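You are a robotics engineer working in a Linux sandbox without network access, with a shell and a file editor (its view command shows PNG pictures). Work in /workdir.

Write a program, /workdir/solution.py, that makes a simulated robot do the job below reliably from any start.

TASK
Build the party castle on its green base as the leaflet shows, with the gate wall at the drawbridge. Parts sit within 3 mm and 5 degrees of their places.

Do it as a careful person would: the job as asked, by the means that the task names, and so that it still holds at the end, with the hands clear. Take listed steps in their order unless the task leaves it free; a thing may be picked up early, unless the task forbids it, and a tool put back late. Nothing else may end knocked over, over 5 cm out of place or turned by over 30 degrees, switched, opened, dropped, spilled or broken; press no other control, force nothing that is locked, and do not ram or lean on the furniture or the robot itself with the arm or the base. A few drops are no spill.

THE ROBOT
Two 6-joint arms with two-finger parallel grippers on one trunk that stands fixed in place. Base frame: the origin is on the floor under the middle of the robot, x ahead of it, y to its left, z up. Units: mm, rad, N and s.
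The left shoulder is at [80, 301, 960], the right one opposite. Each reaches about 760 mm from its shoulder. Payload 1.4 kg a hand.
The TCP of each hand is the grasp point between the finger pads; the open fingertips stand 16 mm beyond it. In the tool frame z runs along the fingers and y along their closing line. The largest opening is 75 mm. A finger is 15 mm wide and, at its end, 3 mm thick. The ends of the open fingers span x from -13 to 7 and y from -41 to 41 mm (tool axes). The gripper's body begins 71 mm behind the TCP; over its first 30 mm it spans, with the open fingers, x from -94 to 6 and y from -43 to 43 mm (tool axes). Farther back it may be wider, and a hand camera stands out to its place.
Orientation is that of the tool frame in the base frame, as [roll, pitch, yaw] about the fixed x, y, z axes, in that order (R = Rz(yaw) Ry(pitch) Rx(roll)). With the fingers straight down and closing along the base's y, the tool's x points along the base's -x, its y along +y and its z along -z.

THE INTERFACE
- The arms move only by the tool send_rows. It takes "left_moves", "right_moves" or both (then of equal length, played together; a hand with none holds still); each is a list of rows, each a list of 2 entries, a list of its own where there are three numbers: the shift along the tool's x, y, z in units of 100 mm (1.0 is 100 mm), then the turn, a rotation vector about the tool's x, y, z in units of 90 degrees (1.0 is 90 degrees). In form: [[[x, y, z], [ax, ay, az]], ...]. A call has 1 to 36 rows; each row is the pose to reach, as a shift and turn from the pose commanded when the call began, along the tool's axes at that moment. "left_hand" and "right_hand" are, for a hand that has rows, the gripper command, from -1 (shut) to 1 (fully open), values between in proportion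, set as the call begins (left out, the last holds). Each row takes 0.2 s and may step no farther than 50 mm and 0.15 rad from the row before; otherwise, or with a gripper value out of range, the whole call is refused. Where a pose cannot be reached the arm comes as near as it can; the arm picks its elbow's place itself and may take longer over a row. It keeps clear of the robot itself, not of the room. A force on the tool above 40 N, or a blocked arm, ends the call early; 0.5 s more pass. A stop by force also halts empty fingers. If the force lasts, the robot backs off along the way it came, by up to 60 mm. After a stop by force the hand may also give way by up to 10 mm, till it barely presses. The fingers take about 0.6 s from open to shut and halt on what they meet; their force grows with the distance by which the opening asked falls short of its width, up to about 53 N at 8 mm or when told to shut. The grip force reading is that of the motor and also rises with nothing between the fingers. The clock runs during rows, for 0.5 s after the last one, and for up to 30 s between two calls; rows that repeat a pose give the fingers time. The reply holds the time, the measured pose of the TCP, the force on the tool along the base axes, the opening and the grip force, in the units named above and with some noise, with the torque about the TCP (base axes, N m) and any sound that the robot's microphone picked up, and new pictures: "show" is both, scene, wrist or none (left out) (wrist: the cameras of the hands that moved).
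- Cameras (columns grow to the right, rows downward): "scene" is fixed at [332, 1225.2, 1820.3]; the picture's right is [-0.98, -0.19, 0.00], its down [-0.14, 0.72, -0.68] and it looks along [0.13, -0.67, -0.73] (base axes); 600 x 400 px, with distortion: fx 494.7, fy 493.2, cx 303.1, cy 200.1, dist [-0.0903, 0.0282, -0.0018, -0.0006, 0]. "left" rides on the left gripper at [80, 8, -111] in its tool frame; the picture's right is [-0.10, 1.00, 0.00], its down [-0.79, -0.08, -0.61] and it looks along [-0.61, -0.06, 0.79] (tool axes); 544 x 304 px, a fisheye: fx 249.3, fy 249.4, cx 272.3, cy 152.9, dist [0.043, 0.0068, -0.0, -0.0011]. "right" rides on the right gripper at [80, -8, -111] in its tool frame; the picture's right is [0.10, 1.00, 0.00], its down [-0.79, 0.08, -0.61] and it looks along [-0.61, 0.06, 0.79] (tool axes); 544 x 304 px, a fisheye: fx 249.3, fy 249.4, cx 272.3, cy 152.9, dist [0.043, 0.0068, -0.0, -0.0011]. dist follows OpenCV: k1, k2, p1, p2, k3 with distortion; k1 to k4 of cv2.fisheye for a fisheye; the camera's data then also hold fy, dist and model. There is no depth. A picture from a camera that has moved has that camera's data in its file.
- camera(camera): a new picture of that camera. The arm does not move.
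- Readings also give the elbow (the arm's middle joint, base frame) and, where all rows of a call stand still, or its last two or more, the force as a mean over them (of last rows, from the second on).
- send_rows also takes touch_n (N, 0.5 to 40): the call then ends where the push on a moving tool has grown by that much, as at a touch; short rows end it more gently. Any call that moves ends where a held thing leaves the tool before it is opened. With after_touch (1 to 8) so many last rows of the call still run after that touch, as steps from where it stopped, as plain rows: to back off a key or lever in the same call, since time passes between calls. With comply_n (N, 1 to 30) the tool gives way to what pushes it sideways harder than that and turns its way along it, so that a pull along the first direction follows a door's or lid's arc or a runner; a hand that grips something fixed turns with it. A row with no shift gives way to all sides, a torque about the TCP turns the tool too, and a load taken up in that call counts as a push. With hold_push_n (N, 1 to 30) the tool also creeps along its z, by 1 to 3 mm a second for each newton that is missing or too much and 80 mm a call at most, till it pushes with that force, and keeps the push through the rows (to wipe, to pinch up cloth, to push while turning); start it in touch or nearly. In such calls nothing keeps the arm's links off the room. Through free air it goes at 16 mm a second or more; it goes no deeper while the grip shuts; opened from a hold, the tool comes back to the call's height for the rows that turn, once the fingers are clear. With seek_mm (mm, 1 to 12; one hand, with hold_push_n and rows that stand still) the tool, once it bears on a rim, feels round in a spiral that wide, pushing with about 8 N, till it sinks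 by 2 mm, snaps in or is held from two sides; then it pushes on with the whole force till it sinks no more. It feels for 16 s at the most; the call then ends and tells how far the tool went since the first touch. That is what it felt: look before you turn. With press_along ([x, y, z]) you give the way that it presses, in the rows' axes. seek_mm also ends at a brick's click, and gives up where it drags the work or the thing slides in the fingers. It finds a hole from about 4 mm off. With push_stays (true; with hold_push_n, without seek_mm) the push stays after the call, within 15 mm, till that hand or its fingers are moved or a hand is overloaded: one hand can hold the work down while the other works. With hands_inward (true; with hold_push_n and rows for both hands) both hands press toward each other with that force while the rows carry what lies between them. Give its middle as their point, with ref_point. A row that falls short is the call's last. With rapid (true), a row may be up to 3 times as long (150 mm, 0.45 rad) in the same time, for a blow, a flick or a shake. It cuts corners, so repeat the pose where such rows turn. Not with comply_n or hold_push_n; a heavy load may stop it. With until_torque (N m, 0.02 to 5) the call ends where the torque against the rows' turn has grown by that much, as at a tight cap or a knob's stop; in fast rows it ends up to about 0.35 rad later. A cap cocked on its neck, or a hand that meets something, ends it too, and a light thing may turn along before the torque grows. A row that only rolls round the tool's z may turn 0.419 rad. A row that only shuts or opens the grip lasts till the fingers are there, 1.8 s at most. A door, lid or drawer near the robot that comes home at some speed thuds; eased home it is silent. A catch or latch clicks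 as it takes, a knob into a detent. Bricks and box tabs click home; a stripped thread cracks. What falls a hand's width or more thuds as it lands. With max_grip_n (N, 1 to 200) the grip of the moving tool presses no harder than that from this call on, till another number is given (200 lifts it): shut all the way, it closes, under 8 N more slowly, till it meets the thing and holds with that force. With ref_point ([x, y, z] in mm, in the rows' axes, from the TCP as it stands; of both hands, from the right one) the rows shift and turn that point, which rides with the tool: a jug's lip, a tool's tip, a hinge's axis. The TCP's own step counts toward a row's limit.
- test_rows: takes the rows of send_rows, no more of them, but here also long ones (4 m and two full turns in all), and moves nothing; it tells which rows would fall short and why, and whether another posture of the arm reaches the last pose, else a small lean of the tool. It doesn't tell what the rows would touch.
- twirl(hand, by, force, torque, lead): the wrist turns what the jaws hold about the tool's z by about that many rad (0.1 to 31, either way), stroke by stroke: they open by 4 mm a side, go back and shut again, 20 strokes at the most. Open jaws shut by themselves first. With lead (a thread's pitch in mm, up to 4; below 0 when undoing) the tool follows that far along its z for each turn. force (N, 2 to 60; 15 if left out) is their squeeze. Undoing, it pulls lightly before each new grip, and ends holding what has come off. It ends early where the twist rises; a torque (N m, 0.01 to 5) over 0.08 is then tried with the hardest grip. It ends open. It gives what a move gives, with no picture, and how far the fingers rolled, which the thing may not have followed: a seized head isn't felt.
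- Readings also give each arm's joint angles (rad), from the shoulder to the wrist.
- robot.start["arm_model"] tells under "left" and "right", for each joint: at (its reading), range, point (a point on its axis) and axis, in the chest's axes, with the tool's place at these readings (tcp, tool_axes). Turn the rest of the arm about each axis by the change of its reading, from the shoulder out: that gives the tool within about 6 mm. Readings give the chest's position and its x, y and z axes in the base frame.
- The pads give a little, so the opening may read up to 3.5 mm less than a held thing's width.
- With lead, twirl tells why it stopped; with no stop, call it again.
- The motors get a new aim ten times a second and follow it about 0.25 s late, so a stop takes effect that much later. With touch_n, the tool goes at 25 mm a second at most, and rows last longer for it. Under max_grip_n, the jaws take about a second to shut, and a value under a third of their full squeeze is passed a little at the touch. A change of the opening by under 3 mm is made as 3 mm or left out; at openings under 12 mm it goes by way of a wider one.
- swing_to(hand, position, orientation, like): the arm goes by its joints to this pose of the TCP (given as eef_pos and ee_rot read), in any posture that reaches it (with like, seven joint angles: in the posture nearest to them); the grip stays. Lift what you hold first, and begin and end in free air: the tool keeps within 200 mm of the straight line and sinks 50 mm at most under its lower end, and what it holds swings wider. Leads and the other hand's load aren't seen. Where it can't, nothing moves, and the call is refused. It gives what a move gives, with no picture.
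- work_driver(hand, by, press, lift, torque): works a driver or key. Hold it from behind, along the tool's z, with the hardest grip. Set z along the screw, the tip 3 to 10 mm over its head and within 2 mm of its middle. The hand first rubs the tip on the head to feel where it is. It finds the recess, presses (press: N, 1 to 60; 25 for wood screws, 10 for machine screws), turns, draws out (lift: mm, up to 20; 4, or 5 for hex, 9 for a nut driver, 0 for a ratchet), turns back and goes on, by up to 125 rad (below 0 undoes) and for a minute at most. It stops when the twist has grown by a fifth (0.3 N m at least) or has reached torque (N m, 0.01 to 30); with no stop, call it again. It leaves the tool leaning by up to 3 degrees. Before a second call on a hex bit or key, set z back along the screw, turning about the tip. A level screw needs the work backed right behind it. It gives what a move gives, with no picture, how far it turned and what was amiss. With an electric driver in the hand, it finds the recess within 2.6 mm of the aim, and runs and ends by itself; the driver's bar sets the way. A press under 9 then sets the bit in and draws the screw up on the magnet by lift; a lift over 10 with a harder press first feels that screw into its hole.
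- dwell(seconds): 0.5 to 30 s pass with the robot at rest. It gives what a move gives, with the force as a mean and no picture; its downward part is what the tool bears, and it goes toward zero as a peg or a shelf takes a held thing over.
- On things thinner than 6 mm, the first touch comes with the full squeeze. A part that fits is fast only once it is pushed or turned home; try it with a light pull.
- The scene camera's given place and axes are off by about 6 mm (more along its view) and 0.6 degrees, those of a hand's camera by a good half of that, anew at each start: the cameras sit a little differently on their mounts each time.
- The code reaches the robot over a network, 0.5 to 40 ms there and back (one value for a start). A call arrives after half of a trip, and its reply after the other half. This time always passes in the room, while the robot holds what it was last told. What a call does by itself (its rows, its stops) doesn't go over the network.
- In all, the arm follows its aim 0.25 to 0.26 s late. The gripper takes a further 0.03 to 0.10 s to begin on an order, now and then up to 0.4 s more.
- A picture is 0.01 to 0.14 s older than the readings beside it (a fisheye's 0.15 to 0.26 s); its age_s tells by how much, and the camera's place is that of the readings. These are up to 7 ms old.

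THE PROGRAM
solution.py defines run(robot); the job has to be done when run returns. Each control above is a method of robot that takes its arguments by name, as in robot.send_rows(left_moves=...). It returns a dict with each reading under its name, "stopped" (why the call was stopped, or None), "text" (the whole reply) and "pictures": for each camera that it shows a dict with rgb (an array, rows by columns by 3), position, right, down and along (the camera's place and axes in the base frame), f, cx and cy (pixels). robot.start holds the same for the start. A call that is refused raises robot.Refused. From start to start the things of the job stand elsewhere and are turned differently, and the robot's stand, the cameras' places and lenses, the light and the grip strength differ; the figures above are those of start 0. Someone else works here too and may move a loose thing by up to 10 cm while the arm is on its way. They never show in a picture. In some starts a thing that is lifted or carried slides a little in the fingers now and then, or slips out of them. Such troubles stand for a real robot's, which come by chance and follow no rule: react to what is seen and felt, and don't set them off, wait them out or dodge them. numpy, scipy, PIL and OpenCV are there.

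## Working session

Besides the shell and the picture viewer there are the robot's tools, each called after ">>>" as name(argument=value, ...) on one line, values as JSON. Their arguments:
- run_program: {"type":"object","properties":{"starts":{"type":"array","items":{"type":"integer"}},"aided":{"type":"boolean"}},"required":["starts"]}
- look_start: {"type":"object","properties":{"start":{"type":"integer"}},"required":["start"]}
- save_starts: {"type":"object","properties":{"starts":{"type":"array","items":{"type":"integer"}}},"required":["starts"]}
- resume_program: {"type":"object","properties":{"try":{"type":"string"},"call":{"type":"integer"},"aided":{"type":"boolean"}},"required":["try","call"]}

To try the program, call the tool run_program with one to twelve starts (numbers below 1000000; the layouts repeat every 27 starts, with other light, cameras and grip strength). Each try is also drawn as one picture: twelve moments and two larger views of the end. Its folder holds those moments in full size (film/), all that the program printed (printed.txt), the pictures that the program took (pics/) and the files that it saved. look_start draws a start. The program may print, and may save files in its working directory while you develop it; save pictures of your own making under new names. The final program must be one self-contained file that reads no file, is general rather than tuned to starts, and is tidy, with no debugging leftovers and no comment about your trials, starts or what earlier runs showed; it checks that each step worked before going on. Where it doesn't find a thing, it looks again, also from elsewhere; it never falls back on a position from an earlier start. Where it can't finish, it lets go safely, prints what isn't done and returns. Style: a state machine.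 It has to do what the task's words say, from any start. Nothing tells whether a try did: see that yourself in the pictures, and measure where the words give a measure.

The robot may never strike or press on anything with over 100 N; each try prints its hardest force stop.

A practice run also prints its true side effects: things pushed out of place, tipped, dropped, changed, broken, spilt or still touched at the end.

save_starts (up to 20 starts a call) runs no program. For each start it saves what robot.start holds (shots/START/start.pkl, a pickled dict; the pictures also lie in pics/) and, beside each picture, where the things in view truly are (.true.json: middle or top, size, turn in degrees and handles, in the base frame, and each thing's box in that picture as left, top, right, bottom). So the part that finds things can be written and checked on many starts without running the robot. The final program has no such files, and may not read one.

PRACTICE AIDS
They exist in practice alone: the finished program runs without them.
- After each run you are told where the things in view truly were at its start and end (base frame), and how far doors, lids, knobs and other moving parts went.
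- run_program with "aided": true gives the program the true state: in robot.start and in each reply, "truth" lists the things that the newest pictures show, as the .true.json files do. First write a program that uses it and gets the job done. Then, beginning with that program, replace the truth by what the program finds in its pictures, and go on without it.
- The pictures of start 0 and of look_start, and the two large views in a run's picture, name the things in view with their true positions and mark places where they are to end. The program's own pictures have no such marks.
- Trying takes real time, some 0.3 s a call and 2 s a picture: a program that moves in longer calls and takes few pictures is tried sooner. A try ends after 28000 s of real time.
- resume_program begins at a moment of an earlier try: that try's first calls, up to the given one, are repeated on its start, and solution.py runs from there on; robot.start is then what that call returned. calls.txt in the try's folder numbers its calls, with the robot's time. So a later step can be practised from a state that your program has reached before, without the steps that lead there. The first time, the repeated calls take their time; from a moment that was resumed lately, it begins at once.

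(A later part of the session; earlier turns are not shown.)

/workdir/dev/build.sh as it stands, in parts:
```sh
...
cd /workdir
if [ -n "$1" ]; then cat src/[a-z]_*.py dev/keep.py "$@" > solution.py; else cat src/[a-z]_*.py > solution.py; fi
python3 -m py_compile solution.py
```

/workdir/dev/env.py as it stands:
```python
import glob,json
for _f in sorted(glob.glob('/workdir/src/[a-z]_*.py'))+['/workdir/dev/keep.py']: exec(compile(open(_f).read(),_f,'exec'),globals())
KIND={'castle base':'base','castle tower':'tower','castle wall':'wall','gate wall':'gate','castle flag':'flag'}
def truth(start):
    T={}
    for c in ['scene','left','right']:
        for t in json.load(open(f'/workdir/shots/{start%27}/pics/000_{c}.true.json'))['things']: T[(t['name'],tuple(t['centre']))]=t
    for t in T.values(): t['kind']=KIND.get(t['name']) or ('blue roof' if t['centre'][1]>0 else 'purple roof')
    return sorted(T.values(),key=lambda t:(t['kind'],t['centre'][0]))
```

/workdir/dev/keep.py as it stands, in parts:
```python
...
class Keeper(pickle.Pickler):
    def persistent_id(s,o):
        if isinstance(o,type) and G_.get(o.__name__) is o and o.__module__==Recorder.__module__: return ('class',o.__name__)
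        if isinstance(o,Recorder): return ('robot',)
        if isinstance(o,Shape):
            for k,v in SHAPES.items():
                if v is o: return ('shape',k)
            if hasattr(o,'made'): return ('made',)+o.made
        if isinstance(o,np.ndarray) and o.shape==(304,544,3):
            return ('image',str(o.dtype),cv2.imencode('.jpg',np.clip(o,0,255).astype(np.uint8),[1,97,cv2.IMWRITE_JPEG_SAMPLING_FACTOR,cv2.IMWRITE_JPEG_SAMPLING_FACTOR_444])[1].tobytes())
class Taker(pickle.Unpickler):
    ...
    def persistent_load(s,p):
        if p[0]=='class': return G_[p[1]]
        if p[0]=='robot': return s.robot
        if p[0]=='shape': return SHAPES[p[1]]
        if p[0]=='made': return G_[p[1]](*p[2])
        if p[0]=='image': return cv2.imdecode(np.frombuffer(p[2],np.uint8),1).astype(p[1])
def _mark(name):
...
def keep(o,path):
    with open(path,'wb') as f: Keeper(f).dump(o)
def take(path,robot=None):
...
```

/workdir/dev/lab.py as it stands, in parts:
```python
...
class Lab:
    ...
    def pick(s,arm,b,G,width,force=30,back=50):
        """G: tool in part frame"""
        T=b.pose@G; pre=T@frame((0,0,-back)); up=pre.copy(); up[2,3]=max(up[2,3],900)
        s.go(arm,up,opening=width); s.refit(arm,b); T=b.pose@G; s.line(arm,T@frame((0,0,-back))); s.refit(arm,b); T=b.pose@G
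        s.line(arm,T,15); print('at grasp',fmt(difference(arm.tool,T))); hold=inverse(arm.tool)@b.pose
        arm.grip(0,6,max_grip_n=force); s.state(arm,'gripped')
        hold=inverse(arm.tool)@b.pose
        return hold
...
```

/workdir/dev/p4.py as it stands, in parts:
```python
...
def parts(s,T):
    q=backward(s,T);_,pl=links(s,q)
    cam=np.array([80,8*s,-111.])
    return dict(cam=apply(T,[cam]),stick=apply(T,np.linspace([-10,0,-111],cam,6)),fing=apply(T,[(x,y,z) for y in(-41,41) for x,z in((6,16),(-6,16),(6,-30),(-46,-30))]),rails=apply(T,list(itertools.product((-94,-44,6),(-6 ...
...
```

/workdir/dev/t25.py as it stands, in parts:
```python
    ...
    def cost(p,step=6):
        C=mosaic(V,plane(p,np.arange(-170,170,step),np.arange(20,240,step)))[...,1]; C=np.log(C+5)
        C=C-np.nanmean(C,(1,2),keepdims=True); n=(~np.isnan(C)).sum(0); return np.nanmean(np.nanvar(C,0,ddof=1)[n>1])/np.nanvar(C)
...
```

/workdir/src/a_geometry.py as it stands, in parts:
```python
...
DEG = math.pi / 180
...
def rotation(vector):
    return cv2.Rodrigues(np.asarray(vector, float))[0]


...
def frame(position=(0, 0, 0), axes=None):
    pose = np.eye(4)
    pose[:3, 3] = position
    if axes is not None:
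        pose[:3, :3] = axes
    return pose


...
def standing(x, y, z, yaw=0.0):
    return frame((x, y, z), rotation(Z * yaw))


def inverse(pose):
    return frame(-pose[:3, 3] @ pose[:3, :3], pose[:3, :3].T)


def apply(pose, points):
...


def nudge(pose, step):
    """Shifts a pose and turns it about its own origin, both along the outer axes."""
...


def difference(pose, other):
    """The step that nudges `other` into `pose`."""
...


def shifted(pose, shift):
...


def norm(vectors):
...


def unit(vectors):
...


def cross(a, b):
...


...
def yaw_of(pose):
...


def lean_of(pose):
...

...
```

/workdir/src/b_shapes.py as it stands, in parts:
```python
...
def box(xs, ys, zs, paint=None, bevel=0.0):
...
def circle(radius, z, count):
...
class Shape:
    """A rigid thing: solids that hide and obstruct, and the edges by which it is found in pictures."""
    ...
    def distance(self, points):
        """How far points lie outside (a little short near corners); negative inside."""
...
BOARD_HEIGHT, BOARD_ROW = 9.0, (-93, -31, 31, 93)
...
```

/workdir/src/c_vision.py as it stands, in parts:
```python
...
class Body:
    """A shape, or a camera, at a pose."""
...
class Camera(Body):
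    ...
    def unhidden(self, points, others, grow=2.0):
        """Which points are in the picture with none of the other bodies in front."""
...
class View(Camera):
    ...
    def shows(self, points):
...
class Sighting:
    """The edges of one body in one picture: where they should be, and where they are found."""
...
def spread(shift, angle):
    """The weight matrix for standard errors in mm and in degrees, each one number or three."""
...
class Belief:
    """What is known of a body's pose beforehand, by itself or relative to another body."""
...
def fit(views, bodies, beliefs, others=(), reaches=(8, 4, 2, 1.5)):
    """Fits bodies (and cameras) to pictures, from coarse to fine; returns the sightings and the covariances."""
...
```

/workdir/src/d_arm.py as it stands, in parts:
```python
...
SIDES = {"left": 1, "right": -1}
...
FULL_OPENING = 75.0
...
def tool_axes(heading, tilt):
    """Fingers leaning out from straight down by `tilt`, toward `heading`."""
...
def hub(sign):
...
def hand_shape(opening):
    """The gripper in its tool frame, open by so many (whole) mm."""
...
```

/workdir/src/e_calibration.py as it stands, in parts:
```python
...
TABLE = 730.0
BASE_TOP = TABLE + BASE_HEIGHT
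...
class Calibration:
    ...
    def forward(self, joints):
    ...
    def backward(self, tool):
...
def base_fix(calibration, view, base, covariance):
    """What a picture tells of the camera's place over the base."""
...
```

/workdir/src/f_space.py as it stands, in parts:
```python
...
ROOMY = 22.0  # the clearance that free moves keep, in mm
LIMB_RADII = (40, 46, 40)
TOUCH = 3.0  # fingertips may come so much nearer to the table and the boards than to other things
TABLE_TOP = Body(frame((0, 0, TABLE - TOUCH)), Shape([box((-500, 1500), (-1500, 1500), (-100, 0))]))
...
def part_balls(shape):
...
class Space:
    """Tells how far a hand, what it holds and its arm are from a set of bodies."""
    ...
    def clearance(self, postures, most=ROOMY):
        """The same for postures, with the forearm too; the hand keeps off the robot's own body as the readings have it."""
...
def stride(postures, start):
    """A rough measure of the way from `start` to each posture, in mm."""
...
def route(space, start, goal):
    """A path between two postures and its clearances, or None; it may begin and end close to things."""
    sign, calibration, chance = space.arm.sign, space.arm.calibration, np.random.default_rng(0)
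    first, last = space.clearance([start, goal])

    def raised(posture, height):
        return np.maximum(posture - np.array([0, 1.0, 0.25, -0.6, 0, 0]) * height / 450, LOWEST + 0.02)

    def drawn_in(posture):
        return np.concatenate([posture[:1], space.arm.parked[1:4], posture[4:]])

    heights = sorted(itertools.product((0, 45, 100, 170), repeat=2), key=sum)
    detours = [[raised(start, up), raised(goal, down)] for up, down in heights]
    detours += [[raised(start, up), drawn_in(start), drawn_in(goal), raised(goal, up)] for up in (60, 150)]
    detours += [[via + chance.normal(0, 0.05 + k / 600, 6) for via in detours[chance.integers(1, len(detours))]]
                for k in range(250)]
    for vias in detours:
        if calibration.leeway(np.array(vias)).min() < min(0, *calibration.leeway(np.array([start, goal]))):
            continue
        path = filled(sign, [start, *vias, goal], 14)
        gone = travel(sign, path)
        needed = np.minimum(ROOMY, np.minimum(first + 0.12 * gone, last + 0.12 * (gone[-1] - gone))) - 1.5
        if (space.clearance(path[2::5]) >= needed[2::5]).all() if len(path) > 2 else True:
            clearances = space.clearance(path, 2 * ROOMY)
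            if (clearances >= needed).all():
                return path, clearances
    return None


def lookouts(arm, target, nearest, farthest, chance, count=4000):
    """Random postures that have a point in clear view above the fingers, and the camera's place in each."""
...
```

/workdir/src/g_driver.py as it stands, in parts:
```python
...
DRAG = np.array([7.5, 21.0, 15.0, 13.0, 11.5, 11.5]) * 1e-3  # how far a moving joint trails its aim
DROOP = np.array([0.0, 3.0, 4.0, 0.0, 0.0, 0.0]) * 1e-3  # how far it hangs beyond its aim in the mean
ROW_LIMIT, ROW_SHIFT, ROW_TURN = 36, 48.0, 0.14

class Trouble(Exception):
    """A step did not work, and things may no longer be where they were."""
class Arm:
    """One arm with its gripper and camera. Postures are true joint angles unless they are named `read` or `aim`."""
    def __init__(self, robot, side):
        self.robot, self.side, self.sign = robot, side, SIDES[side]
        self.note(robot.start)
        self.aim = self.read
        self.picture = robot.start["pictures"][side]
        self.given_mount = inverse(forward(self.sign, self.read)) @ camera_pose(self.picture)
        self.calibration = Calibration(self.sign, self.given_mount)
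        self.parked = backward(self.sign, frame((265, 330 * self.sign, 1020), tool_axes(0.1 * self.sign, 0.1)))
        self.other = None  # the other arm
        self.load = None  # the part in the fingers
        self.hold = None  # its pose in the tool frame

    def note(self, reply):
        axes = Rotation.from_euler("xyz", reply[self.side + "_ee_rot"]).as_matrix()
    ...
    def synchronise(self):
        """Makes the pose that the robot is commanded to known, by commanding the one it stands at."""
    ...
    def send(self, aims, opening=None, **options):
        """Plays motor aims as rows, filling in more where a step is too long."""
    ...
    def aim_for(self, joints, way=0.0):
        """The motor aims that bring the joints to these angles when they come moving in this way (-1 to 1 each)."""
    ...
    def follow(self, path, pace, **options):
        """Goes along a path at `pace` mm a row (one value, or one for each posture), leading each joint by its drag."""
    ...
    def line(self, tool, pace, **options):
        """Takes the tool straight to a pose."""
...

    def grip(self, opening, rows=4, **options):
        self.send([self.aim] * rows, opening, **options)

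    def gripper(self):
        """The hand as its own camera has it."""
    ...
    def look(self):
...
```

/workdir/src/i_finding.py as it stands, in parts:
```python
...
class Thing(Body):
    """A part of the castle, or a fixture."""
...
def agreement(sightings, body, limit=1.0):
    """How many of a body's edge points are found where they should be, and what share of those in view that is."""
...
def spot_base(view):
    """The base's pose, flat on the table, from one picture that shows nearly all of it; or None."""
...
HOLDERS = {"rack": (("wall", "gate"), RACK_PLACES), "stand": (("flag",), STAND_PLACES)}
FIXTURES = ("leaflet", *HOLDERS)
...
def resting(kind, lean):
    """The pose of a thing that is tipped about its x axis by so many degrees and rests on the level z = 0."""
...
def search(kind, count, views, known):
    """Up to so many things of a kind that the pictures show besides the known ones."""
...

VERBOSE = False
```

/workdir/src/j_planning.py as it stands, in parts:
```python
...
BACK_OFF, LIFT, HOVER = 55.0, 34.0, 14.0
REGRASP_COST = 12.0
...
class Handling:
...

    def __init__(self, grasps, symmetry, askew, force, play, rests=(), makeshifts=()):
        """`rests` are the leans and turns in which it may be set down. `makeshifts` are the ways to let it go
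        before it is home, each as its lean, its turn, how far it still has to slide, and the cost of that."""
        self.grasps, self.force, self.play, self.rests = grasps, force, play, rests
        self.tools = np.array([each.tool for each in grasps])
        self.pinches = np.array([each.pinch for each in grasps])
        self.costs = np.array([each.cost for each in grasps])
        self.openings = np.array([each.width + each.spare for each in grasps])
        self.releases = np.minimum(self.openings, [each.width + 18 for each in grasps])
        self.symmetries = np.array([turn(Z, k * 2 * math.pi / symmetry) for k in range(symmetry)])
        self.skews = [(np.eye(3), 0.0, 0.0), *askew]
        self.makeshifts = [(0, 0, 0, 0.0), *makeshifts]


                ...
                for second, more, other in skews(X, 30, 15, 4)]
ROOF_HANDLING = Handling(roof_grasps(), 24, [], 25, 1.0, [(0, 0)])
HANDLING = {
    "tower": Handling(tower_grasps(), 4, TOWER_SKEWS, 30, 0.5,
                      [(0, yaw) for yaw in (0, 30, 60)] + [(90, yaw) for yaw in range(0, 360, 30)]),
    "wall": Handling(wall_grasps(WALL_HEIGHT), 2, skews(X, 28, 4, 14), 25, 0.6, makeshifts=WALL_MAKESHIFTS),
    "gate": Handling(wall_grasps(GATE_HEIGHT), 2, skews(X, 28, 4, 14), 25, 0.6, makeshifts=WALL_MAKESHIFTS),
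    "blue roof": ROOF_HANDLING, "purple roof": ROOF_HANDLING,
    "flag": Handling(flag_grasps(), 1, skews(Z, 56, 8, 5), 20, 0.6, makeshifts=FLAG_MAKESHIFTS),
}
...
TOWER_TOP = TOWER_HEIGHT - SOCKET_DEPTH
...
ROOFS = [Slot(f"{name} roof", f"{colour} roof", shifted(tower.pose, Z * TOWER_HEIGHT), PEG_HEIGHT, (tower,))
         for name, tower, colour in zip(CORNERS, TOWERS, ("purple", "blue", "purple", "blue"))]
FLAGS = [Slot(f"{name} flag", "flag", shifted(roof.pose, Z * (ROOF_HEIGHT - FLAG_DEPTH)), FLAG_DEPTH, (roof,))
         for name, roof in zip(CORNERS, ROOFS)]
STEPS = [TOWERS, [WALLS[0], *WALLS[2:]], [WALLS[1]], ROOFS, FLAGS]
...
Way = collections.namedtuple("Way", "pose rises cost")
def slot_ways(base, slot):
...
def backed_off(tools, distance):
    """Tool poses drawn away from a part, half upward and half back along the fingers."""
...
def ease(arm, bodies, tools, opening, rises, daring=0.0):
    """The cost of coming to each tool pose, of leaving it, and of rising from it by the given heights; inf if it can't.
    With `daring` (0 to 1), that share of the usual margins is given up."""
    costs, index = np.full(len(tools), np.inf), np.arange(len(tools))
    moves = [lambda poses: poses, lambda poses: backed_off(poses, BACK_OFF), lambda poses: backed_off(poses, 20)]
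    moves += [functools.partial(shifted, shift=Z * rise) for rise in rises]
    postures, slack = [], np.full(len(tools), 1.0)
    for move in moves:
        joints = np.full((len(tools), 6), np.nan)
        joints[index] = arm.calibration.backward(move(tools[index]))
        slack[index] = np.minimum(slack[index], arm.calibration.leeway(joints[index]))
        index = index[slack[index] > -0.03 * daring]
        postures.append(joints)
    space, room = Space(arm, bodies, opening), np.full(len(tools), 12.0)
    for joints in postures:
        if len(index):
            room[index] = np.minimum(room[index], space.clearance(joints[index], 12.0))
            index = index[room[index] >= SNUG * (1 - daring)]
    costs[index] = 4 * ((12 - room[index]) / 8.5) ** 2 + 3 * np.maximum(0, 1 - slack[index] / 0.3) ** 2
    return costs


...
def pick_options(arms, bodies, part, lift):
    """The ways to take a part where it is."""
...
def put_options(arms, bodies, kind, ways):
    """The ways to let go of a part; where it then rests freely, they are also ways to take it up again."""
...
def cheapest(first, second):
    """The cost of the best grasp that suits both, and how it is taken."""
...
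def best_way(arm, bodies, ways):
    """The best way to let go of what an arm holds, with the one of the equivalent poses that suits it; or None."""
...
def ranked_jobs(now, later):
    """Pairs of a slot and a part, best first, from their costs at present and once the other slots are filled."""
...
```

```bash
cd /workdir && python3 - <<'E'
import re
s=open('src/g_driver.py').read()
s=s.replace("ROW_LIMIT, ROW_SHIFT","SWING = np.array([9.5, 0.0, 17.0, -17.0, 17.0, 15.0]) * 1e-3  # the size of the swings that shake a joint loose\nSHOULDER, WIND = np.eye(6)[1], 0.026  # the joint that lowers the hand, and the lead with which it just moves\nROW_LIMIT, ROW_SHIFT")
s=s.replace("frame((265, 330 * self.sign, 1020), tool_axes(0.1 * self.sign, 0.1))","frame((250, 390 * self.sign, 1020), tool_axes(0.4 * self.sign, 0.1))")
s=s.replace("""        self.hold = None  # its pose in the tool frame
""","""        self.hold = None  # its pose in the tool frame
        self.release = None  # the opening at which to let it go
""")
s=s.replace("""    def grip(self, opening""","""    def shake_to(self, joints):
        \"\"\"Comes to a posture from above, with the other joints swinging ever less about it, so that they end unstrained.\"\"\"
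        centre = self.aim_for(joints)
        leads = [-0.03 - WIND] * 3 + list(np.linspace(WIND - 0.03, WIND, 7))
        self.send([centre + SWING * size * (-1) ** (k + 1) + SHOULDER * lead
                   for k, (size, lead) in enumerate(zip(np.linspace(2.4, 0.5, 10), leads))]
                  + [centre + SHOULDER * WIND, centre + SHOULDER * WIND / 2])

    def shake_by(self, step):
        \"\"\"Moves the joints that bear little weight by a small step in the same way; friction holds the others.\"\"\"
        centre, swing = self.aim + step, SWING * (step != 0)
        self.send([centre + swing * size * (-1) ** (k + 1) for k, size in enumerate(np.linspace(2.0, 0.5, 8))] + [centre] * 2)

    def dip(self, angle):
        \"\"\"Lowers the hand by the shoulder alone.\"\"\"
        start = self.aim + SHOULDER * (self.read - DROOP - self.aim)
        self.send([start + SHOULDER * (WIND + angle * share) for share in (0.25, 0.5, 0.75, 1, 1)]
                  + [start + SHOULDER * (WIND / 2 + angle)])

    def slopes(self):
        \"\"\"How the held part's pose changes with each joint's angle.\"\"\"
        poses = self.calibration.forward(self.joints + 1e-4 * np.vstack([np.zeros(6), np.eye(6)])) @ self.hold
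        return np.array([difference(pose, poses[0]) for pose in poses[1:]]).T * 1e4

    def dipped(self, height):
        \"\"\"The angle of the dip that brings the held part to a height, and the part's pose then.\"\"\"
        angle, rate, back = 0.0, self.slopes()[2, 1], inverse(self.tool) @ self.load.pose
        for _ in range(4):
            pose = self.calibration.forward(self.joints + SHOULDER * angle) @ back
            angle += (height - pose[2, 3]) / rate
        return angle, pose

    def grip(self, opening""")
open('src/g_driver.py','w').write(s)

s=open('src/f_space.py').read()
s=s.replace("""    heights = sorted(itertools.product((0, 45, 100, 170), repeat=2), key=sum)
""","""    ends = calibration.forward(np.array([start, goal]))
    lowest = (space.centres @ ends[:, 2, :3].T + ends[:, 2, 3] - space.radii[:, None]).min(0)
    wanted = np.maximum(CRUISE - lowest, 0) * (norm(ends[0, :2, 3] - ends[1, :2, 3]) > 120)
    heights = sorted(itertools.product((0, 45, 100, 170), repeat=2), key=lambda pair: abs(pair - 1.15 * wanted).sum())
""")
s=s.replace("LIMB_RADII =","CRUISE = 865.0  # long moves stay above this height if they can, clear of things that have been moved unseen\nLIMB_RADII =")
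open('src/f_space.py','w').write(s)

s=open('src/j_planning.py').read()
s=s.replace("space, room = Space(arm, bodies, opening), np.full","space, room = Space(arm, bodies + arm.other.bodies(arm.other.parked), opening), np.full")
s=s.replace("""    def __init__(self, grasps, symmetry, askew, force, play, rests=(), makeshifts=()):
        \"\"\"`rests` are""","""    def __init__(self, grasps, symmetry, askew, force, play, levers, rests=(), makeshifts=()):
        \"\"\"`levers` tell how many mm of the play a rad of lean and a rad of turn use up. `rests` are""")
s=s.replace("self.grasps, self.force, self.play, self.rests = grasps, force, play, rests","self.grasps, self.force, self.play, self.rests = grasps, force, play, rests\n        self.weights = np.array([1, 1, 1, levers[0], levers[0], levers[1]])")
s=s.replace("24, [], 25, 1.0, [(0, 0)])","24, [], 25, 0.8, (15, 0), [(0, 0)])").replace("TOWER_SKEWS, 30, 0.5,","TOWER_SKEWS, 30, 0.55, (14, 22),").replace("25, 0.6, makeshifts=WALL","25, 0.7, (28, 53), makeshifts=WALL").replace("20, 0.6, makeshifts=FLAG","20, 0.55, (12, 5), makeshifts=FLAG")
open('src/j_planning.py','w').write(s)
s=open('src/i_finding.py').read()
s=re.sub(r"        if VERBOSE.*\n","",s).replace("\n\nVERBOSE = False\n","")
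open('src/i_finding.py','w').write(s)
E
tail -5 src/i_finding.py
cat > src/y_workshop.py <<'E'


# ---------------------------------------------------------------- the robot at its table

KIT = collections.Counter(slot.kind for step in STEPS for slot in step)
LOW = Body(np.eye(4), Shape([box((170, 1500), (-1500, 1500), (600, 852))]))  # where things not yet seen may stand
FAR = Body(np.eye(4), Shape([box((560, 1500), (-1500, 1500), (600, 1500))]))
SURVEY = [(260, 300), (260, 560), (440, 600), (450, 330), (640, 590), (650, 360), (560, 470), (330, 440),
          (270, -180), (280, -400), (460, -420), (460, -200), (650, -350), (620, -160), (370, -300)]
CAMERA_DOUBT = spread(3, 0.7)
IN_PLACE = spread([0.5, 0.5, 0.3], [0.6, 0.6, 1.5])


def turned_weight(weight, pose):
    """A weight matrix given along a pose's axes, along the outer axes."""
    axes = np.kron(np.eye(2), pose[:3, :3])
    return axes @ weight @ axes.T


class Workshop:
    """Both arms, what is known of the things round them, and the moves and looks that every step is made of."""

    def __init__(self, robot):
        self.arms = [Arm(robot, side) for side in SIDES]
        self.arms[0].other, self.arms[1].other = self.arms[::-1]
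        self.chance = np.random.default_rng(0)
        self.base = None
        self.parts = []
        self.placed = {}  # the part in each slot that is filled
        self.fixtures = []
        self.fences = [LOW, FAR]

    # ---- what is where

    def things(self):
        held = [arm.load for arm in self.arms]
        return [thing for thing in [self.base, *self.parts] if thing and thing not in held]

    def loose(self):
        return [part for part in self.things()[1:] if part not in self.placed.values()]

    def missing(self):
        return KIT - collections.Counter(part.kind for part in self.parts)

    def obstacles(self, without=None):
        lowered = [Body(shifted(fixture.pose, -Z * TOUCH), fixture.shape) for fixture in self.fixtures]
        return [TABLE_TOP, *self.fences, *lowered, *(thing for thing in self.things() if thing is not without)]

    def ground(self, points, margin=0.0):
        """The height of the table, board or base under each point; with a margin, points near an edge count as beyond it."""
        heights = np.full(len(points), TABLE)
        for body in [self.base, *(fixture for fixture in self.fixtures if fixture.kind in HOLDERS)]:
            half = body.shape.solids[0].corners.max(0)[:2]
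            inside = (abs(apply(inverse(body.pose), points)[:, :2]) < half - margin).all(1)
            heights[inside] = BASE_TOP if body is self.base else TABLE + BOARD_HEIGHT
        return heights

    def straighten(self, part):
        """Takes the small errors out of a loose part's pose that show in how it rests."""
        axes = part.pose[:3, :3]
        nearest = axes[:, abs(axes[2]).argmax()] * np.sign(axes[2, abs(axes[2]).argmax()])
        if nearest[2] > math.cos(5 * DEG):
            part.pose = nudge(part.pose, np.concatenate([np.zeros(3), cross(nearest, Z)]))
        corners = part.corners
        part.pose = shifted(part.pose, Z * np.clip((self.ground(corners, 5) - corners[:, 2]).max(), 0, 6))

    def seat(self, slot):
        """Where a part has to go, as the parts that are to hold it stand."""
        pose = self.base.pose @ slot.pose
        if not slot.supports:
            return pose
        mouth, spots, moved = pose[:3, 3] + Z * slot.depth, [], []
        for support in slot.supports:
            due = self.base.pose @ support.pose
            spots.append(mouth + 0.73 * (due[:3, 3] - mouth) * [1, 1, 0])
            moved.append(apply(self.placed[support].pose @ inverse(due), spots[-1]))
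        twist = cross(unit(spots[-1] - spots[0]), unit(moved[-1] - moved[0])) * Z
        return nudge(pose, np.concatenate([np.mean(moved, 0) - np.mean(spots, 0), twist]))

    def free_rests(self, part):
        """Poses in which a part could be set down on flat, free spots, the roomiest spot first."""
        grid = np.array(list(itertools.product(np.arange(200.0, 640, 15), np.arange(-480.0, 640, 15), [TABLE])))
        outline = ConvexHull(np.vstack([body.corners for body in self.fixtures + self.things()])[:, :2]).equations
        grid = grid[(grid[:, :2] @ outline[:, :2].T + outline[:, 2]).max(1) < -40]
        grid[:, 2] = self.ground(grid)
        flat = np.all([self.ground(grid + offset) == grid[:, 2] for offset in circle(42, 0, 12)], 0)
        grid = grid[flat & (grid[:, 2] < BASE_TOP)]
        room = np.min([body.distance(grid + Z * 16) for body in self.things() + self.fences if body is not part]
                      + [np.where(height > 12, np.inf, height) for height in (body.distance(grid + Z * 16) + 6 for body in self.fixtures)], 0)
        merit = np.minimum(room, 110) - 0.25 * np.min([abs(norm((grid - hub(sign))[:, :2]) - 390) for sign in SIDES.values()], 0)
        merit[room < 48] = -np.inf
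        while len(grid) and np.isfinite(merit.max()):
            spot = grid[merit.argmax()]
            merit[norm(grid - spot) < 85] = -np.inf
            rests = [resting(part.kind, lean) for lean, _ in HANDLING[part.kind].rests]
            poses = [standing(*spot, yaw * DEG) @ shifted(rest, -apply(rest, part.shape.centre) * [1, 1, 0])
                     for rest, (_, yaw) in zip(rests, HANDLING[part.kind].rests)]
            skin = part_balls(part.shape)[..., :3].reshape(-1, 3)
            yield [pose for pose in poses if min(body.distance(apply(pose, skin) + Z * 10).min()
                                                 for body in self.obstacles(part)) > 9]

    # ---- moving

    def space(self, arm, more=()):
        """Everything that an arm has to keep clear of as things stand."""
        other = arm.other.bodies() + ([arm.other.load] if arm.other.load else [])
        return Space(arm, [*self.obstacles(), *other, *more], arm.opening, arm.load and Body(arm.hold, arm.load.shape))

    def move(self, arm, posture):
        found = route(self.space(arm), arm.joints, posture)
        if found is None:
            raise Trouble(f"no free way for the {arm.side} arm")
        path, clearances = found
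        arm.follow(path, np.clip(10 + clearances, 14, 44))

    def park(self, arm):
        if stride(arm.parked, arm.joints) > 30:
            self.move(arm, arm.parked)
            arm.synchronise()

    # ---- looking

    def vantages(self, arm, points, distances, cost, more=()):
        """Free postures that have the points in the picture, in the order of cost(postures, eyes)."""
        postures, eyes = lookouts(arm, np.mean(points, 0), *distances, self.chance)
        space, order, room = self.space(arm, more), np.argsort(cost(postures, eyes)), ROOMY + 20 * bool(more)
        for first in range(0, len(order), 40):
            batch = postures[order[first:first + 40]]
            for posture in batch[space.clearance(batch, room) >= room]:
                if arm.camera(posture).unhidden(points, () if more else arm.other.bodies()).mean() > 0.85:
                    yield posture

    def look_from(self, arm, postures):
        """A picture from the first of some postures that the arm can get to, in a list; or an empty list."""
        for posture in itertools.islice(postures, 3):
            if route(self.space(arm), arm.joints, posture):
                self.move(arm, posture)
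                return [arm.look()]
        return []

    def look_down(self, arm, spot, radius, distances):
        """A picture of a spot from as steeply above as the arm conveniently can."""
        return self.look_from(arm, self.vantages(arm, np.add(circle(radius, 0, 8), spot), distances, lambda postures, eyes: (
            0.25 * stride(postures, arm.joints) + 400 * np.arccos(unit(eyes - spot)[:, 2]))))

    def find_base(self):
        for (x, y), arm in itertools.product([(440, 55), (520, 150), (360, -50), (400, 200), (520, -80)], self.arms):
            views = self.look_down(arm, (x, y, BASE_TOP), 150, (400, 470))
            pose = spot_base(views[0]) if views else None
            self.park(arm)
            if pose is not None:
                return pose
        return None

    def base_views(self, arm, count):
        """Pictures of the base from postures as unlike one another as can be."""
        taken, views = [arm.joints], []
        rim = apply(self.base.pose, circle(90, 0, 8))
        for _ in range(count):
            views += self.look_from(arm, self.vantages(arm, rim, (170, 380), lambda postures, eyes: (
                0.2 * stride(postures, taken[-1]) - np.min([stride(postures, earlier) for earlier in taken], 0))))
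            taken.append(arm.joints)
        self.park(arm)
        return views

    def calibrate(self):
        """Finds where each camera sits from its view of the fingers, and each arm's errors from views of the base.
        Returns the pictures, if enough of them agree."""
        views = []
        for arm in self.arms:
            own = self.base_views(arm, 12)
            first, fingers = own[0], Body(np.eye(4), hand_shape(round(arm.opening)))
            screens = first.screens
            for view in own:
                view.pose, view.screens, view.gripper = arm.given_mount, [], Body(frame((0, 0, -1000)), fingers.shape)
            fit(own[:8], [fingers], [Belief(first, spread(3, 0.35))]
                + [Belief(view, spread(0.001, 0.001), np.eye(4), first) for view in own[1:8]], reaches=(12, 8, 4, 2, 1.5))
            arm.calibration.mount = first.pose
            for view in own:
                view.screens, view.gripper = screens, arm.gripper()
            views += own
        for reaches in ((25, 15, 8, 4, 2, 1.5), (12, 8, 4, 2, 1.5), (8, 4, 2, 1.5)):
            fixes = []
            for view in views:
                view.pose = view.arm.calibration.camera(view.read, view.strain)
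                sightings, covariances = fit([view], [self.base], [Belief(view, spread(15, 4))], reaches=reaches)
                count, share = agreement(sightings, self.base)
                if count > 150 and share > 0.7:
                    fixes.append(base_fix(view.arm.calibration, view, self.base, covariances[view]))
            if not fixes:
                return []
            misses = calibrate([arm.calibration for arm in self.arms], fixes, self.base)
        for view in views:
            view.pose = view.arm.calibration.camera(view.read, view.strain)
        agreed = [sum(miss < 8 for fix, miss in zip(fixes, misses) if fix.calibration is arm.calibration) for arm in self.arms]
        return views if min(agreed) >= 7 else []

    def survey(self, spots):
        """Pictures of spots on the table, each by the arm on its side."""
        views = []
        for arm in self.arms:
            own = [(x, y, TABLE + 40) for x, y in spots if (y - 40) * arm.sign > 0]
            if own:
                self.park(arm.other)
                arm.grip(0, 1, max_grip_n=10)
            for spot in own:
                views += self.look_down(arm, spot, 80, (270, 400))
        return views

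    def recognise(self, views):
        """Adds the parts and fixtures that are not yet known and that the pictures show."""
        for kind in ("leaflet", "gate", "rack", "wall", "rack", "blue roof", "purple roof", "tower", "flag", "stand", "flag"):
            known = self.things() + self.fixtures
            if kind in FIXTURES and not any(fixture.kind == kind for fixture in self.fixtures):
                self.fixtures += search(kind, 1, views, known)
            elif self.missing()[kind]:
                for part in search(kind, self.missing()[kind], views, known):
                    self.straighten(part)
                    self.parts.append(part)

    def confirm(self, thing, views, weight, reaches=(16, 10, 5, 2.5, 1.5), least=0.45):
        """Fits a thing to pictures; it keeps its pose if it is not there, and None means that they can't tell."""
        before = thing.pose
        sightings = fit(views, [thing], [Belief(thing, weight)], self.things() + self.fixtures, reaches)[0]
        count, share = agreement(sightings, thing)
        if count >= 25 and share >= least:
            return True
        thing.pose = before
        return False if count < 0.3 * sum(len(sighting.points) for sighting in sightings) - 8 else None

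    def gone(self, view):
        """The loose parts that a picture should show and doesn't."""
        absent = []
        for part in self.loose():
            pose = part.pose
            if norm(part.centre - view.pose[:3, 3]) < 420 and view.shows(part.corners).mean() > 0.6:
                if self.confirm(part, [view], spread(5, 4)) is False or norm(difference(part.pose, pose)[:3]) > 14:
                    absent.append(part)
                part.pose = pose
        return absent

    def fit_castle(self, views, part=None, belief=None):
        """Fits the cameras, the base, what stands on it, and one more part to pictures; returns the sightings."""
        base, due = self.base, self.base.pose
        sharp = [Belief(view, CAMERA_DOUBT) for view in views] + [Belief(base, spread([2, 2, 0.05], [0.05, 0.05, 0.7]))]
        sharp += [Belief(other, IN_PLACE, standing(*slot.pose[:3, 3], yaw_of(inverse(due) @ other.pose) if slot in FLAGS + ROOFS
                                                   else yaw_of(slot.pose)), base) for slot, other in self.placed.items()]
        built, others = [base, *self.placed.values()], [*self.things(), *self.fixtures, *([part] if part else [])]
        held = [belief] if belief else []
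        fit(views, built, sharp + held, others, (16, 8))
        return fit(views, built + ([part] if part else []), sharp + held, others, (10, 5, 2.5, 1.5))[0]
E
cat > src/z_builder.py <<'E'


# ---------------------------------------------------------------- the job, state by state

HOLD_DOUBT = spread([2, 0.3, 2], [0.6, 3, 0.6])
MOST_TROUBLES = 40


class Builder(Workshop):
    """The state machine: each state does one step, checks it, and returns the next state."""

    def __init__(self, robot):
        super().__init__(robot)
        self.refused = robot.Refused
        self.troubles = 0
        self.failures = collections.Counter()  # how often each way of taking a part has gone wrong
        self.clues = []  # where parts were last seen that are no longer there
        self.views = []
        self.slot = self.part = self.take = self.rest = self.change = None

    @property
    def arm(self):
        return self.take.arm

    def run(self, state):
        while state:
            try:
                state = state()
            except (Trouble, self.refused) as trouble:
                print(f"{state.__name__}: {trouble}")
                self.troubles += 1
                state = self.recover if self.troubles < MOST_TROUBLES else self.finish

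    # ---- getting to know the table

    def prepare(self):
        for arm in self.arms:
            arm.synchronise()
            arm.grip(FULL_OPENING, 1)
        for arm in self.arms:
            self.park(arm)
        pose = self.find_base()
        if pose is None:
            raise Trouble("the base is not to be seen")
        self.base = Thing("base", pose)
        self.views = self.calibrate()
        if not self.views:
            raise Trouble("the pictures of the base don't agree")
        return self.take_stock

    def take_stock(self):
        """Looks for the parts that are missing: near where they were last seen, then all over the table."""
        self.fences = [LOW, FAR] if not self.fixtures else self.fences + [LOW]
        rounds = [[spot + offset[:2] for spot in self.clues for offset in ring]
                  for ring in ([(0, 0), (40, 40)], circle(110, 0, 5))] * bool(self.clues)
        for spots in rounds + [SURVEY, np.add(SURVEY, (45, -50))]:
            self.views += self.survey(spots)
            self.recognise(self.views)
            if not self.missing():
                break
        edge = min(body.corners[:, 1].min() for body in self.things() + self.fixtures) - 25
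        self.fences = [Body(np.eye(4), Shape([box((560, 1500), (-1500, edge), (600, 1500))]))]
        if not any(fixture.kind == "leaflet" for fixture in self.fixtures):
            self.fences.append(Body(frame(X * 120), FAR.shape))
        self.views, self.clues = [], []
        return self.choose

    # ---- planning

    def choose(self):
        """Picks the next slot, the part for it and the way to take that."""
        slots = next(filter(None, ([slot for slot in step if slot not in self.placed] for step in STEPS)), None)
        if slots is None:
            return self.finish
        picks = {part: self.ways_to_take(part) for part in self.loose() if any(slot.kind == part.kind for slot in slots)}
        now, later = {}, {}
        for slot in slots:
            others = [Thing(other.kind, self.base.pose @ other.pose) for other in slots if other is not slot]
            now[slot], later[slot] = (put_options(self.arms, self.obstacles() + more, slot.kind, slot_ways(self.base, slot))
                                      for more in ([], others))
        costs = ({(slot, part): rough_cost(picks[part], puts[slot]) for slot in slots for part in picks if part.kind == slot.kind}
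                 for puts in (now, later))
        for self.slot, self.part in ranked_jobs(*costs):
            cost, self.take = cheapest(picks[self.part], now[self.slot])
            self.rest = None
            if cost > REGRASP_COST + 4 and HANDLING[self.part.kind].rests:
                cost, self.take, self.rest = min((cost, self.take, None), self.staging(picks[self.part], now[self.slot]), key=lambda plan: plan[0])
            if np.isfinite(cost):
                return self.approach
        print("No way found to bring a part to: " + ", ".join(slot.name for slot in slots))
        return self.finish

    def ways_to_take(self, part):
        options = pick_options(self.arms, self.obstacles(part), part, self.lift_for(part))
        for key, take in options.details.items():
            options.costs[key] += 6 * self.failures[part, take.arm, id(take.grasp)]
        return options

    def lift_for(self, part):
        """How far a part has to rise to be free: more if it is stuck in the castle."""
        inside = (abs(apply(inverse(self.base.pose), part.centre)[:2]) < 100).all()
        return max(LIFT, BASE_TOP + TOWER_TOP + HOVER - part.pose[2, 3]) if inside and part.kind in ("wall", "gate") else LIFT

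    def staging(self, pick, put):
        """The best plan by way of one or two set-downs: its cost, the first take and the first pose to set the part down in."""
        best, stages = (np.inf, None, None), []
        if np.isfinite(pick.costs.min() + put.costs.min()):
            for poses in itertools.islice(self.free_rests(self.part), 9):
                stages += [(pose, put_options(self.arms, self.obstacles(self.part), self.part.kind, [Way(pose, [LIFT], 0.0)]))
                           for pose in poses]
                onward = [cheapest(options, put)[0] for _, options in stages]
                for (pose, options), direct in zip(stages, onward):
                    first, take = cheapest(pick, options)
                    if np.isfinite(first):
                        rest = min([direct] + [REGRASP_COST + cheapest(options, second)[0] + last
                                               for (_, second), last in zip(stages, onward) if np.isfinite(last)])
                        best = min(best, (first + REGRASP_COST + rest, take, pose), key=lambda plan: plan[0])
                if best[0] < 2 * REGRASP_COST:
                    break
        return best

    # ---- taking a part

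    def approach(self):
        """Looks at the part and its neighbours from above, before the hand goes down among them."""
        arm, part = self.arm, self.part
        part.pose = self.take.pose
        self.park(arm.other)
        near = arm.calibration.backward(backed_off(part.pose @ self.take.tool, BACK_OFF))
        views = self.look_from(arm, self.vantages(arm, np.add(circle(65, 0, 8), part.centre), (210, 330),
                                                  lambda postures, eyes: stride(postures, near) - eyes[:, 2], [LOW]))
        absent = self.gone(views[0]) if views else []
        if absent:
            return self.forget(absent)
        self.confirm(part, views, spread(4, 2))
        arm.grip(self.take.opening, 3)
        return self.grasp

    def forget(self, parts):
        self.parts = [part for part in self.parts if part not in parts]
        self.clues = [part.centre[:2] for part in parts]
        return self.take_stock

    def grasp(self):
        """Brings the fingers round the part, looking on the way, and shuts them."""
        arm, part, take = self.arm, self.part, self.take
        self.failures[part, arm, id(take.grasp)] += 1
        self.move(arm, arm.calibration.backward(backed_off(part.pose @ take.tool, BACK_OFF)))
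        seen = self.confirm(part, [arm.look()], spread(4, 2))
        if seen is False:
            return self.forget([part])
        arm.line(backed_off(part.pose @ take.tool, 20), 16)
        if self.confirm(part, [arm.look()], spread(2, 1.5), (10, 5, 2.5, 1.5)) is False:
            return self.forget([part])
        arm.line(part.pose @ take.tool, 9)
        for _ in range(3):
            self.confirm(part, [arm.look()], spread(1.5, 1), (8, 4, 2, 1.5))
            if norm(difference(arm.tool, part.pose @ take.tool)[:3]) < 2.0:
                break
            arm.trim(part.pose @ take.tool)
        hold = squared(inverse(arm.tool) @ part.pose, take.grasp)
        force = HANDLING[part.kind].force
        gently = take.skew > 0 and part.kind in ("wall", "gate")
        arm.grip(0, 7, max_grip_n=3 if gently else force)
        if not gently and not -3.6 < arm.opening - take.grasp.width < 2.5:
            arm.grip(0, 5)
            if not -3.6 < arm.opening - take.grasp.width < 2.5:
                raise Trouble(f"the fingers stop at {arm.opening:.1f} mm on the {part.kind}")
        arm.load, arm.hold, arm.release = part, hold, min(take.opening, take.grasp.width + 18)
        arm.line(shifted(arm.tool, Z * take.lift), 12)
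        arm.grip(0, 3, max_grip_n=force)
        self.check_hold(spread([3, 0.5, 3], [1.5, 5, 1.5]))
        self.failures[part, arm, id(take.grasp)] -= 1
        return self.carry if self.rest is None else self.set_down

    def check_hold(self, doubt):
        """Makes sure that the part is in the fingers, and finds how it sits there."""
        arm, part = self.arm, self.part
        if not -3.6 < arm.opening - self.take.grasp.width < 2.5:
            raise Trouble(f"the {part.kind} is not held as it should be")
        view = arm.look()
        tool = view.pose @ inverse(arm.calibration.mount)
        part.pose = tool @ arm.hold
        self.confirm(part, [view], turned_weight(doubt, tool))
        arm.hold = inverse(tool) @ part.pose

    # ---- putting it down to take it anew

    def set_down(self):
        arm, part = self.arm, self.part
        way = best_way(arm, self.obstacles(), [Way(self.rest, [LIFT], 0.0)])
        if way is None:
            raise Trouble(f"the {part.kind} can't be set down as it is held")
        self.move(arm, arm.calibration.backward(shifted(way.pose, Z * LIFT) @ inverse(arm.hold)))
        self.check_hold(HOLD_DOUBT)
        arm.line(shifted(way.pose, -Z * 5) @ inverse(arm.hold), 9)
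        self.let_go()
        part.pose = way.pose
        self.confirm(part, [arm.look()], spread(4, 3))
        self.straighten(part)
        return self.choose

    def let_go(self):
        arm = self.arm
        arm.load = None
        arm.grip(arm.release, 4)
        arm.line(backed_off(arm.tool, BACK_OFF), 14)

    # ---- putting it in its place

    def carry(self):
        """Brings the part over its slot, and the other arm's camera to where it sees both from the side."""
        arm, part, slot = self.arm, self.part, self.slot
        way = best_way(arm, self.obstacles(), slot_ways(self.base, slot))
        if way is None:
            raise Trouble(f"the {slot.name} can't be put in as it is held")
        self.change = inverse(self.base.pose @ slot.pose) @ way.pose
        tools = np.array([shifted(self.entry(), Z * HOVER), way.pose]) @ inverse(arm.hold)
        postures = arm.calibration.backward(np.array([*tools, tools.mean(0) * [0, 0, 0, 1] + tools[0] * [1, 1, 1, 0], backed_off(tools[1], BACK_OFF)]))
        self.park(arm.other)
        self.move(arm, postures[0])
        arm.other.grip(0, 1, max_grip_n=10)
        swept = [body for posture in postures for body in arm.bodies(posture, arm.release)] + [Body(way.pose, part.shape)]
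        mouth, eye = self.entry()[:3, 3], arm.camera(postures[0]).pose[:3, 3]

        def awkwardness(_, eyes):
            ways = unit(eyes - mouth)
            return norm(eyes - mouth) + 250 * abs(ways @ unit((eye - mouth) * [1, 1, 0])) + 300 * abs(ways[:, 2] - 0.6)

        def clarity(posture):
            camera = arm.other.camera(posture)
            bodies = [self.base, *self.placed.values(), part]
            counts = [(norm(apply(body.pose, Sighting(camera, body, bodies + arm.bodies()).points) - mouth) < 75).sum() for body in bodies]
            return min(sum(counts[:-1]), counts[-1]) / (100 + awkwardness(None, camera.pose[None, :3, 3])[0]) ** 2

        found = itertools.islice(self.vantages(arm.other, np.add(circle(35, 0, 8), mouth), (170, 400), awkwardness, swept), 25)
        self.look_from(arm.other, sorted(found, key=clarity, reverse=True))
        return self.line_up

    def entry(self):
        """The held part's pose as it is about to enter its slot."""
        goal = self.seat(self.slot) @ self.change
        return goal @ frame(Z * (self.slot.depth - self.change[2, 3]) / self.change[2, 2])

    def measure(self):
        """Finds how the held part stands to the castle, with both cameras."""
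        arm, part = self.arm, self.part
        views = [arm.look(), arm.other.look()]
        views[1].screens = arm.bodies()
        mount = arm.calibration.mount
        part.pose = views[0].pose @ inverse(mount) @ arm.hold
        sightings = self.fit_castle(views, part, Belief(part, turned_weight(HOLD_DOUBT, arm.tool), inverse(mount) @ arm.hold, views[0]))
        self.sightings = sightings
        if agreement(sightings, self.base)[1] < 0.4:
            raise Trouble("the base is not where it was")
        if agreement(sightings, part)[1] < 0.4:
            raise Trouble(f"the {part.kind} is not where it was held")
        arm.hold = mount @ inverse(views[0].pose) @ part.pose

    def line_up(self):
        """Corrects the hand till a dip of the shoulder would take the part into its slot, and makes that dip."""
        arm, handling = self.arm, HANDLING[self.part.kind]
        light, correction, steps = [0, 3, 4, 5], np.zeros(6), 0
        for attempt in range(14):
            if steps == 0:
                joints = arm.calibration.backward(nudge(self.entry(), correction) @ inverse(arm.hold))
                arm.shake_to(joints + SHOULDER * HOVER / arm.slopes()[2, 1])
            self.measure()
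            entry = self.entry()
            angle, pose = arm.dipped(entry[2, 3])
            miss = difference(pose, entry)
            own = abs(handling.weights * np.concatenate([miss[:3] @ entry[:3, :3], miss[3:]]))
            self.miss = miss
            if max(own[:2].max() + own[5], own[3:5].max()) < handling.play * (1 + attempt / 20):
                arm.dip(angle - 4 / arm.slopes()[2, 1])
                self.measure()
                if self.part.pose[2, 3] < self.entry()[2, 3] - 1.8:
                    return self.push_home
                correction, steps = difference(arm.tool @ arm.hold, self.part.pose), 0
                continue
            slopes = handling.weights[:, None] * arm.slopes()[:, [1, *light]]
            step = np.linalg.solve(slopes.T @ slopes + 4 * np.eye(5), -slopes.T @ (handling.weights * miss))
            left = abs(slopes @ step + handling.weights * miss).max()
            if left > 0.6 * handling.play or steps > 4:
                correction, steps = difference(arm.tool @ arm.hold, self.part.pose), 0
            else:
                arm.shake_by(np.insert(step[1:], 1, [0, 0]) * (0.75 if steps else 1.0))
                steps += 1
        raise Trouble(f"the {self.slot.name} doesn't go in")

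    def push_home(self):
        arm, part, slot = self.arm, self.part, self.slot
        for beyond in (3, 3, 6):
            goal = self.seat(slot) @ self.change @ frame(-Z * beyond)
            arm.line(nudge(arm.tool, difference(goal @ inverse(arm.hold), part.pose @ inverse(arm.hold))), 10)
            self.measure()
            if part.pose[2, 3] < (self.seat(slot) @ self.change)[2, 3] + 1.5:
                self.let_go()
                return self.check_place
        raise Trouble(f"the {slot.name} sticks")

    def check_place(self):
        arm, part, slot = self.arm, self.part, self.slot
        views = [arm.look(), arm.other.look()]
        part.pose = nearest_like(self.seat(slot) @ standing(0, 0, 0, yaw_of(self.change)), part.kind, self.seat(slot))
        sightings = self.fit_castle(views, part, Belief(part, spread(2, 3)))
        self.sightings = sightings
        self.miss = miss = difference(part.pose, self.base.pose @ slot.pose)
        if agreement(sightings, part)[1] < 0.45:
            return self.forget([part])
        if norm(miss[:3]) < 2.5 and lean_of(part.pose) < 4.5 * DEG:
            self.placed[slot] = part
            return self.choose
        raise Trouble(f"the {slot.name} is not home")

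    # ---- when things go wrong, and the end

    def recover(self):
        """Gets the hands clear, and goes on from what they hold."""
        if self.take is None:
            return self.take_stock if self.views else self.prepare
        arm, part = self.arm, self.part
        if arm.load and arm.opening < self.take.grasp.width - 3.6:
            arm.load = None
            return self.forget([part])
        if arm.load:
            arm.line(shifted(arm.tool, Z * self.lift_for(part)), 12)
            self.check_hold(spread([6, 0.5, 6], [1.5, 12, 1.5]))
            return self.carry if self.rest is None else self.set_down
        if part.distance(arm.tool[None, :3, 3])[0] < 25:
            arm.release = self.take.opening
            self.let_go()
        return self.choose

    def finish(self):
        self.troubles = -np.inf
        undone = [slot.name for step in STEPS for slot in step if slot not in self.placed]
        print("Not done: " + ", ".join(undone) if undone else "The castle is built.")
        try:
            for arm in self.arms:
                self.park(arm)
        except Trouble as trouble:
            print(trouble)


def run(robot):
    builder = Builder(robot)
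    builder.run(builder.prepare)
E
cat >> src/j_planning.py <<'E'


def rough_cost(pick, put):
    """The cost of taking a part to a slot, with a guess at that of setting it down on the way if it has to be."""
    return min(cheapest(pick, put)[0], 2.5 * REGRASP_COST + min(pick.costs.min(), 40) + min(put.costs.min(), 40))


def squared(hold, grasp):
    """A part's pose in the tool frame once the fingers have turned it into line and pushed it to their middle."""
    pinch, normal = apply(hold, grasp.pinch), hold[:3, :3] @ grasp.tool[:3, 1]
    twist = unit(cross(normal, Y)) * math.acos(min(1.0, normal[1]))
    return frame(pinch * [1, 0, 1], rotation(twist) @ hold[:3, :3]) @ frame(-grasp.pinch)


def nearest_like(pose, kind, other):
    """Of the poses in which a part looks the same, the one nearest to another."""
    return min(pose @ HANDLING[kind].symmetries, key=lambda each: norm(difference(each, other)[3:]))
E
python3 - <<'E'
exec(open('/workdir/dev/env.py').read())
L=[]
for r in glob.glob('runs/022*/w.pkl'): L+=take(r).lag
E=np.array([l[3] for l in L])*1e3; W=np.array([l[2] for l in L]); S=np.array([l[5]-l[4] for l in L])*1e3
for j in range(6):
    for sg in(1,-1):
        m=W[:,j]*sg>.004; print(j,sg,m.sum(),'err %.1f sd %.1f'%(E[m,j].mean(),E[m,j].std()),'strain %.1f sd %.1f'%(S[m,j].mean(),S[m,j].std()),end=' | ')
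    m=abs(W[:,j])<.004; print('small',m.sum(),E[m,j].std().round(1))
E
```

```text
            if len(best) < count and not any(overlap(thing, other) for _, other in best):
                best.append((share, thing))
        if len(tried) >= 6 + 7 * count or sum(share > 0.8 for share, _ in best) == count:
            break
    return [thing for _, thing in best] if tried else []
0 1 95 err 1.4 sd 4.0 strain 2.0 sd 2.6 | 0 -1 86 err -0.7 sd 4.0 strain -2.4 sd 2.6 | small 101 3.4
1 1 134 err 0.1 sd 6.2 strain 8.8 sd 5.7 | 1 -1 104 err -5.5 sd 7.3 strain -9.3 sd 6.7 | small 44 4.9
2 1 147 err 0.1 sd 6.0 strain 4.6 sd 5.7 | 2 -1 91 err -3.6 sd 10.4 strain -8.8 sd 10.0 | small 44 7.5
3 1 100 err 2.1 sd 5.9 strain 5.6 sd 5.8 | 3 -1 122 err 0.5 sd 5.6 strain -7.5 sd 5.3 | small 60 7.7
4 1 83 err -3.5 sd 3.6 strain 9.2 sd 3.4 | 4 -1 90 err 3.3 sd 3.8 strain -9.0 sd 3.5 | small 109 8.4
5 1 110 err -1.9 sd 3.1 strain 7.8 sd 2.9 | 5 -1 113 err 2.1 sd 3.0 strain -8.0 sd 2.8 | small 59 9.8
```

```bash
cd /workdir && python3 - <<'E'
s=open('src/g_driver.py').read()
s=s.replace("""    def shake_to(self""","""    def trim(self, tool):
        \"\"\"Edges the joints that are off toward a pose nearby.\"\"\"
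        goal = self.calibration.backward(tool)
        for _ in range(6):
            miss = np.nan_to_num(goal - self.joints)
            off, way = abs(miss) > [0.0022, 0.002, 0.0025, 0.004, 0.005, 0.01], np.sign(miss)
            if not off.any():
                break
            lead = np.maximum(way * (self.aim + DROOP - self.read), 0.6 * DRAG) + np.maximum(0.8 * abs(miss), 0.003)
            self.send([np.where(off, self.read - DROOP + way * lead, self.aim)] * 2)

    def shake_to(self""")
open('src/g_driver.py','w').write(s)
s=open('dev/keep.py').read()
s=s.replace("        if isinstance(o,Recorder): return ('robot',)\n","        if isinstance(o,Recorder): return ('robot',)\n        if isinstance(o,Slot): return ('slot',o.name)\n        if o is getattr(s,'refused',0): return ('refused',)\n")
s=s.replace("        if p[0]=='robot': return s.robot\n","        if p[0]=='robot': return s.robot\n        if p[0]=='slot': return [x for st in STEPS for x in st if x.name==p[1]][0]\n        if p[0]=='refused': return getattr(s.robot,'Refused',KeyError)\n")
s=s.replace("    with open(path,'wb') as f: Keeper(f).dump(o)","    with open(path,'wb') as f: k=Keeper(f); k.refused=getattr(o,'refused',0); k.dump(o)")
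open('dev/keep.py','w').write(s)
E
ls runs/022_start54 runs/022_start54/pics | head -30; head -12 runs/022_start54/calls.txt | cut -c1-200; df -h /workdir | tail -1; du -sh runs
```

```text
runs/022_start54:
calls.txt
film
film.png
pics
printed.txt
solution.py
w.pkl

runs/022_start54/pics:
000_left.json
000_left.png
000_right.json
000_right.png
000_scene.json
000_scene.png
009_left.json
009_left.png
015_left.json
015_left.png
018_left.json
018_left.png
021_left.json
021_left.png
024_left.json
024_left.png
027_left.json
027_left.png
030_left.json
030_left.png
1 1.3 s swing_to
2 2.0 s swing_to
3 4.0 s send_rows
4 4.7 s swing_to
5 7.9 s send_rows
6 8.6 s swing_to
7 12.3 s send_rows
8 12.4 s camera
9 16.2 s send_rows
10 17.0 s swing_to
11 22.6 s send_rows
12 22.6 s camera
/dev/vda        252G  2.1G   80G   3% /
579M	runs
```

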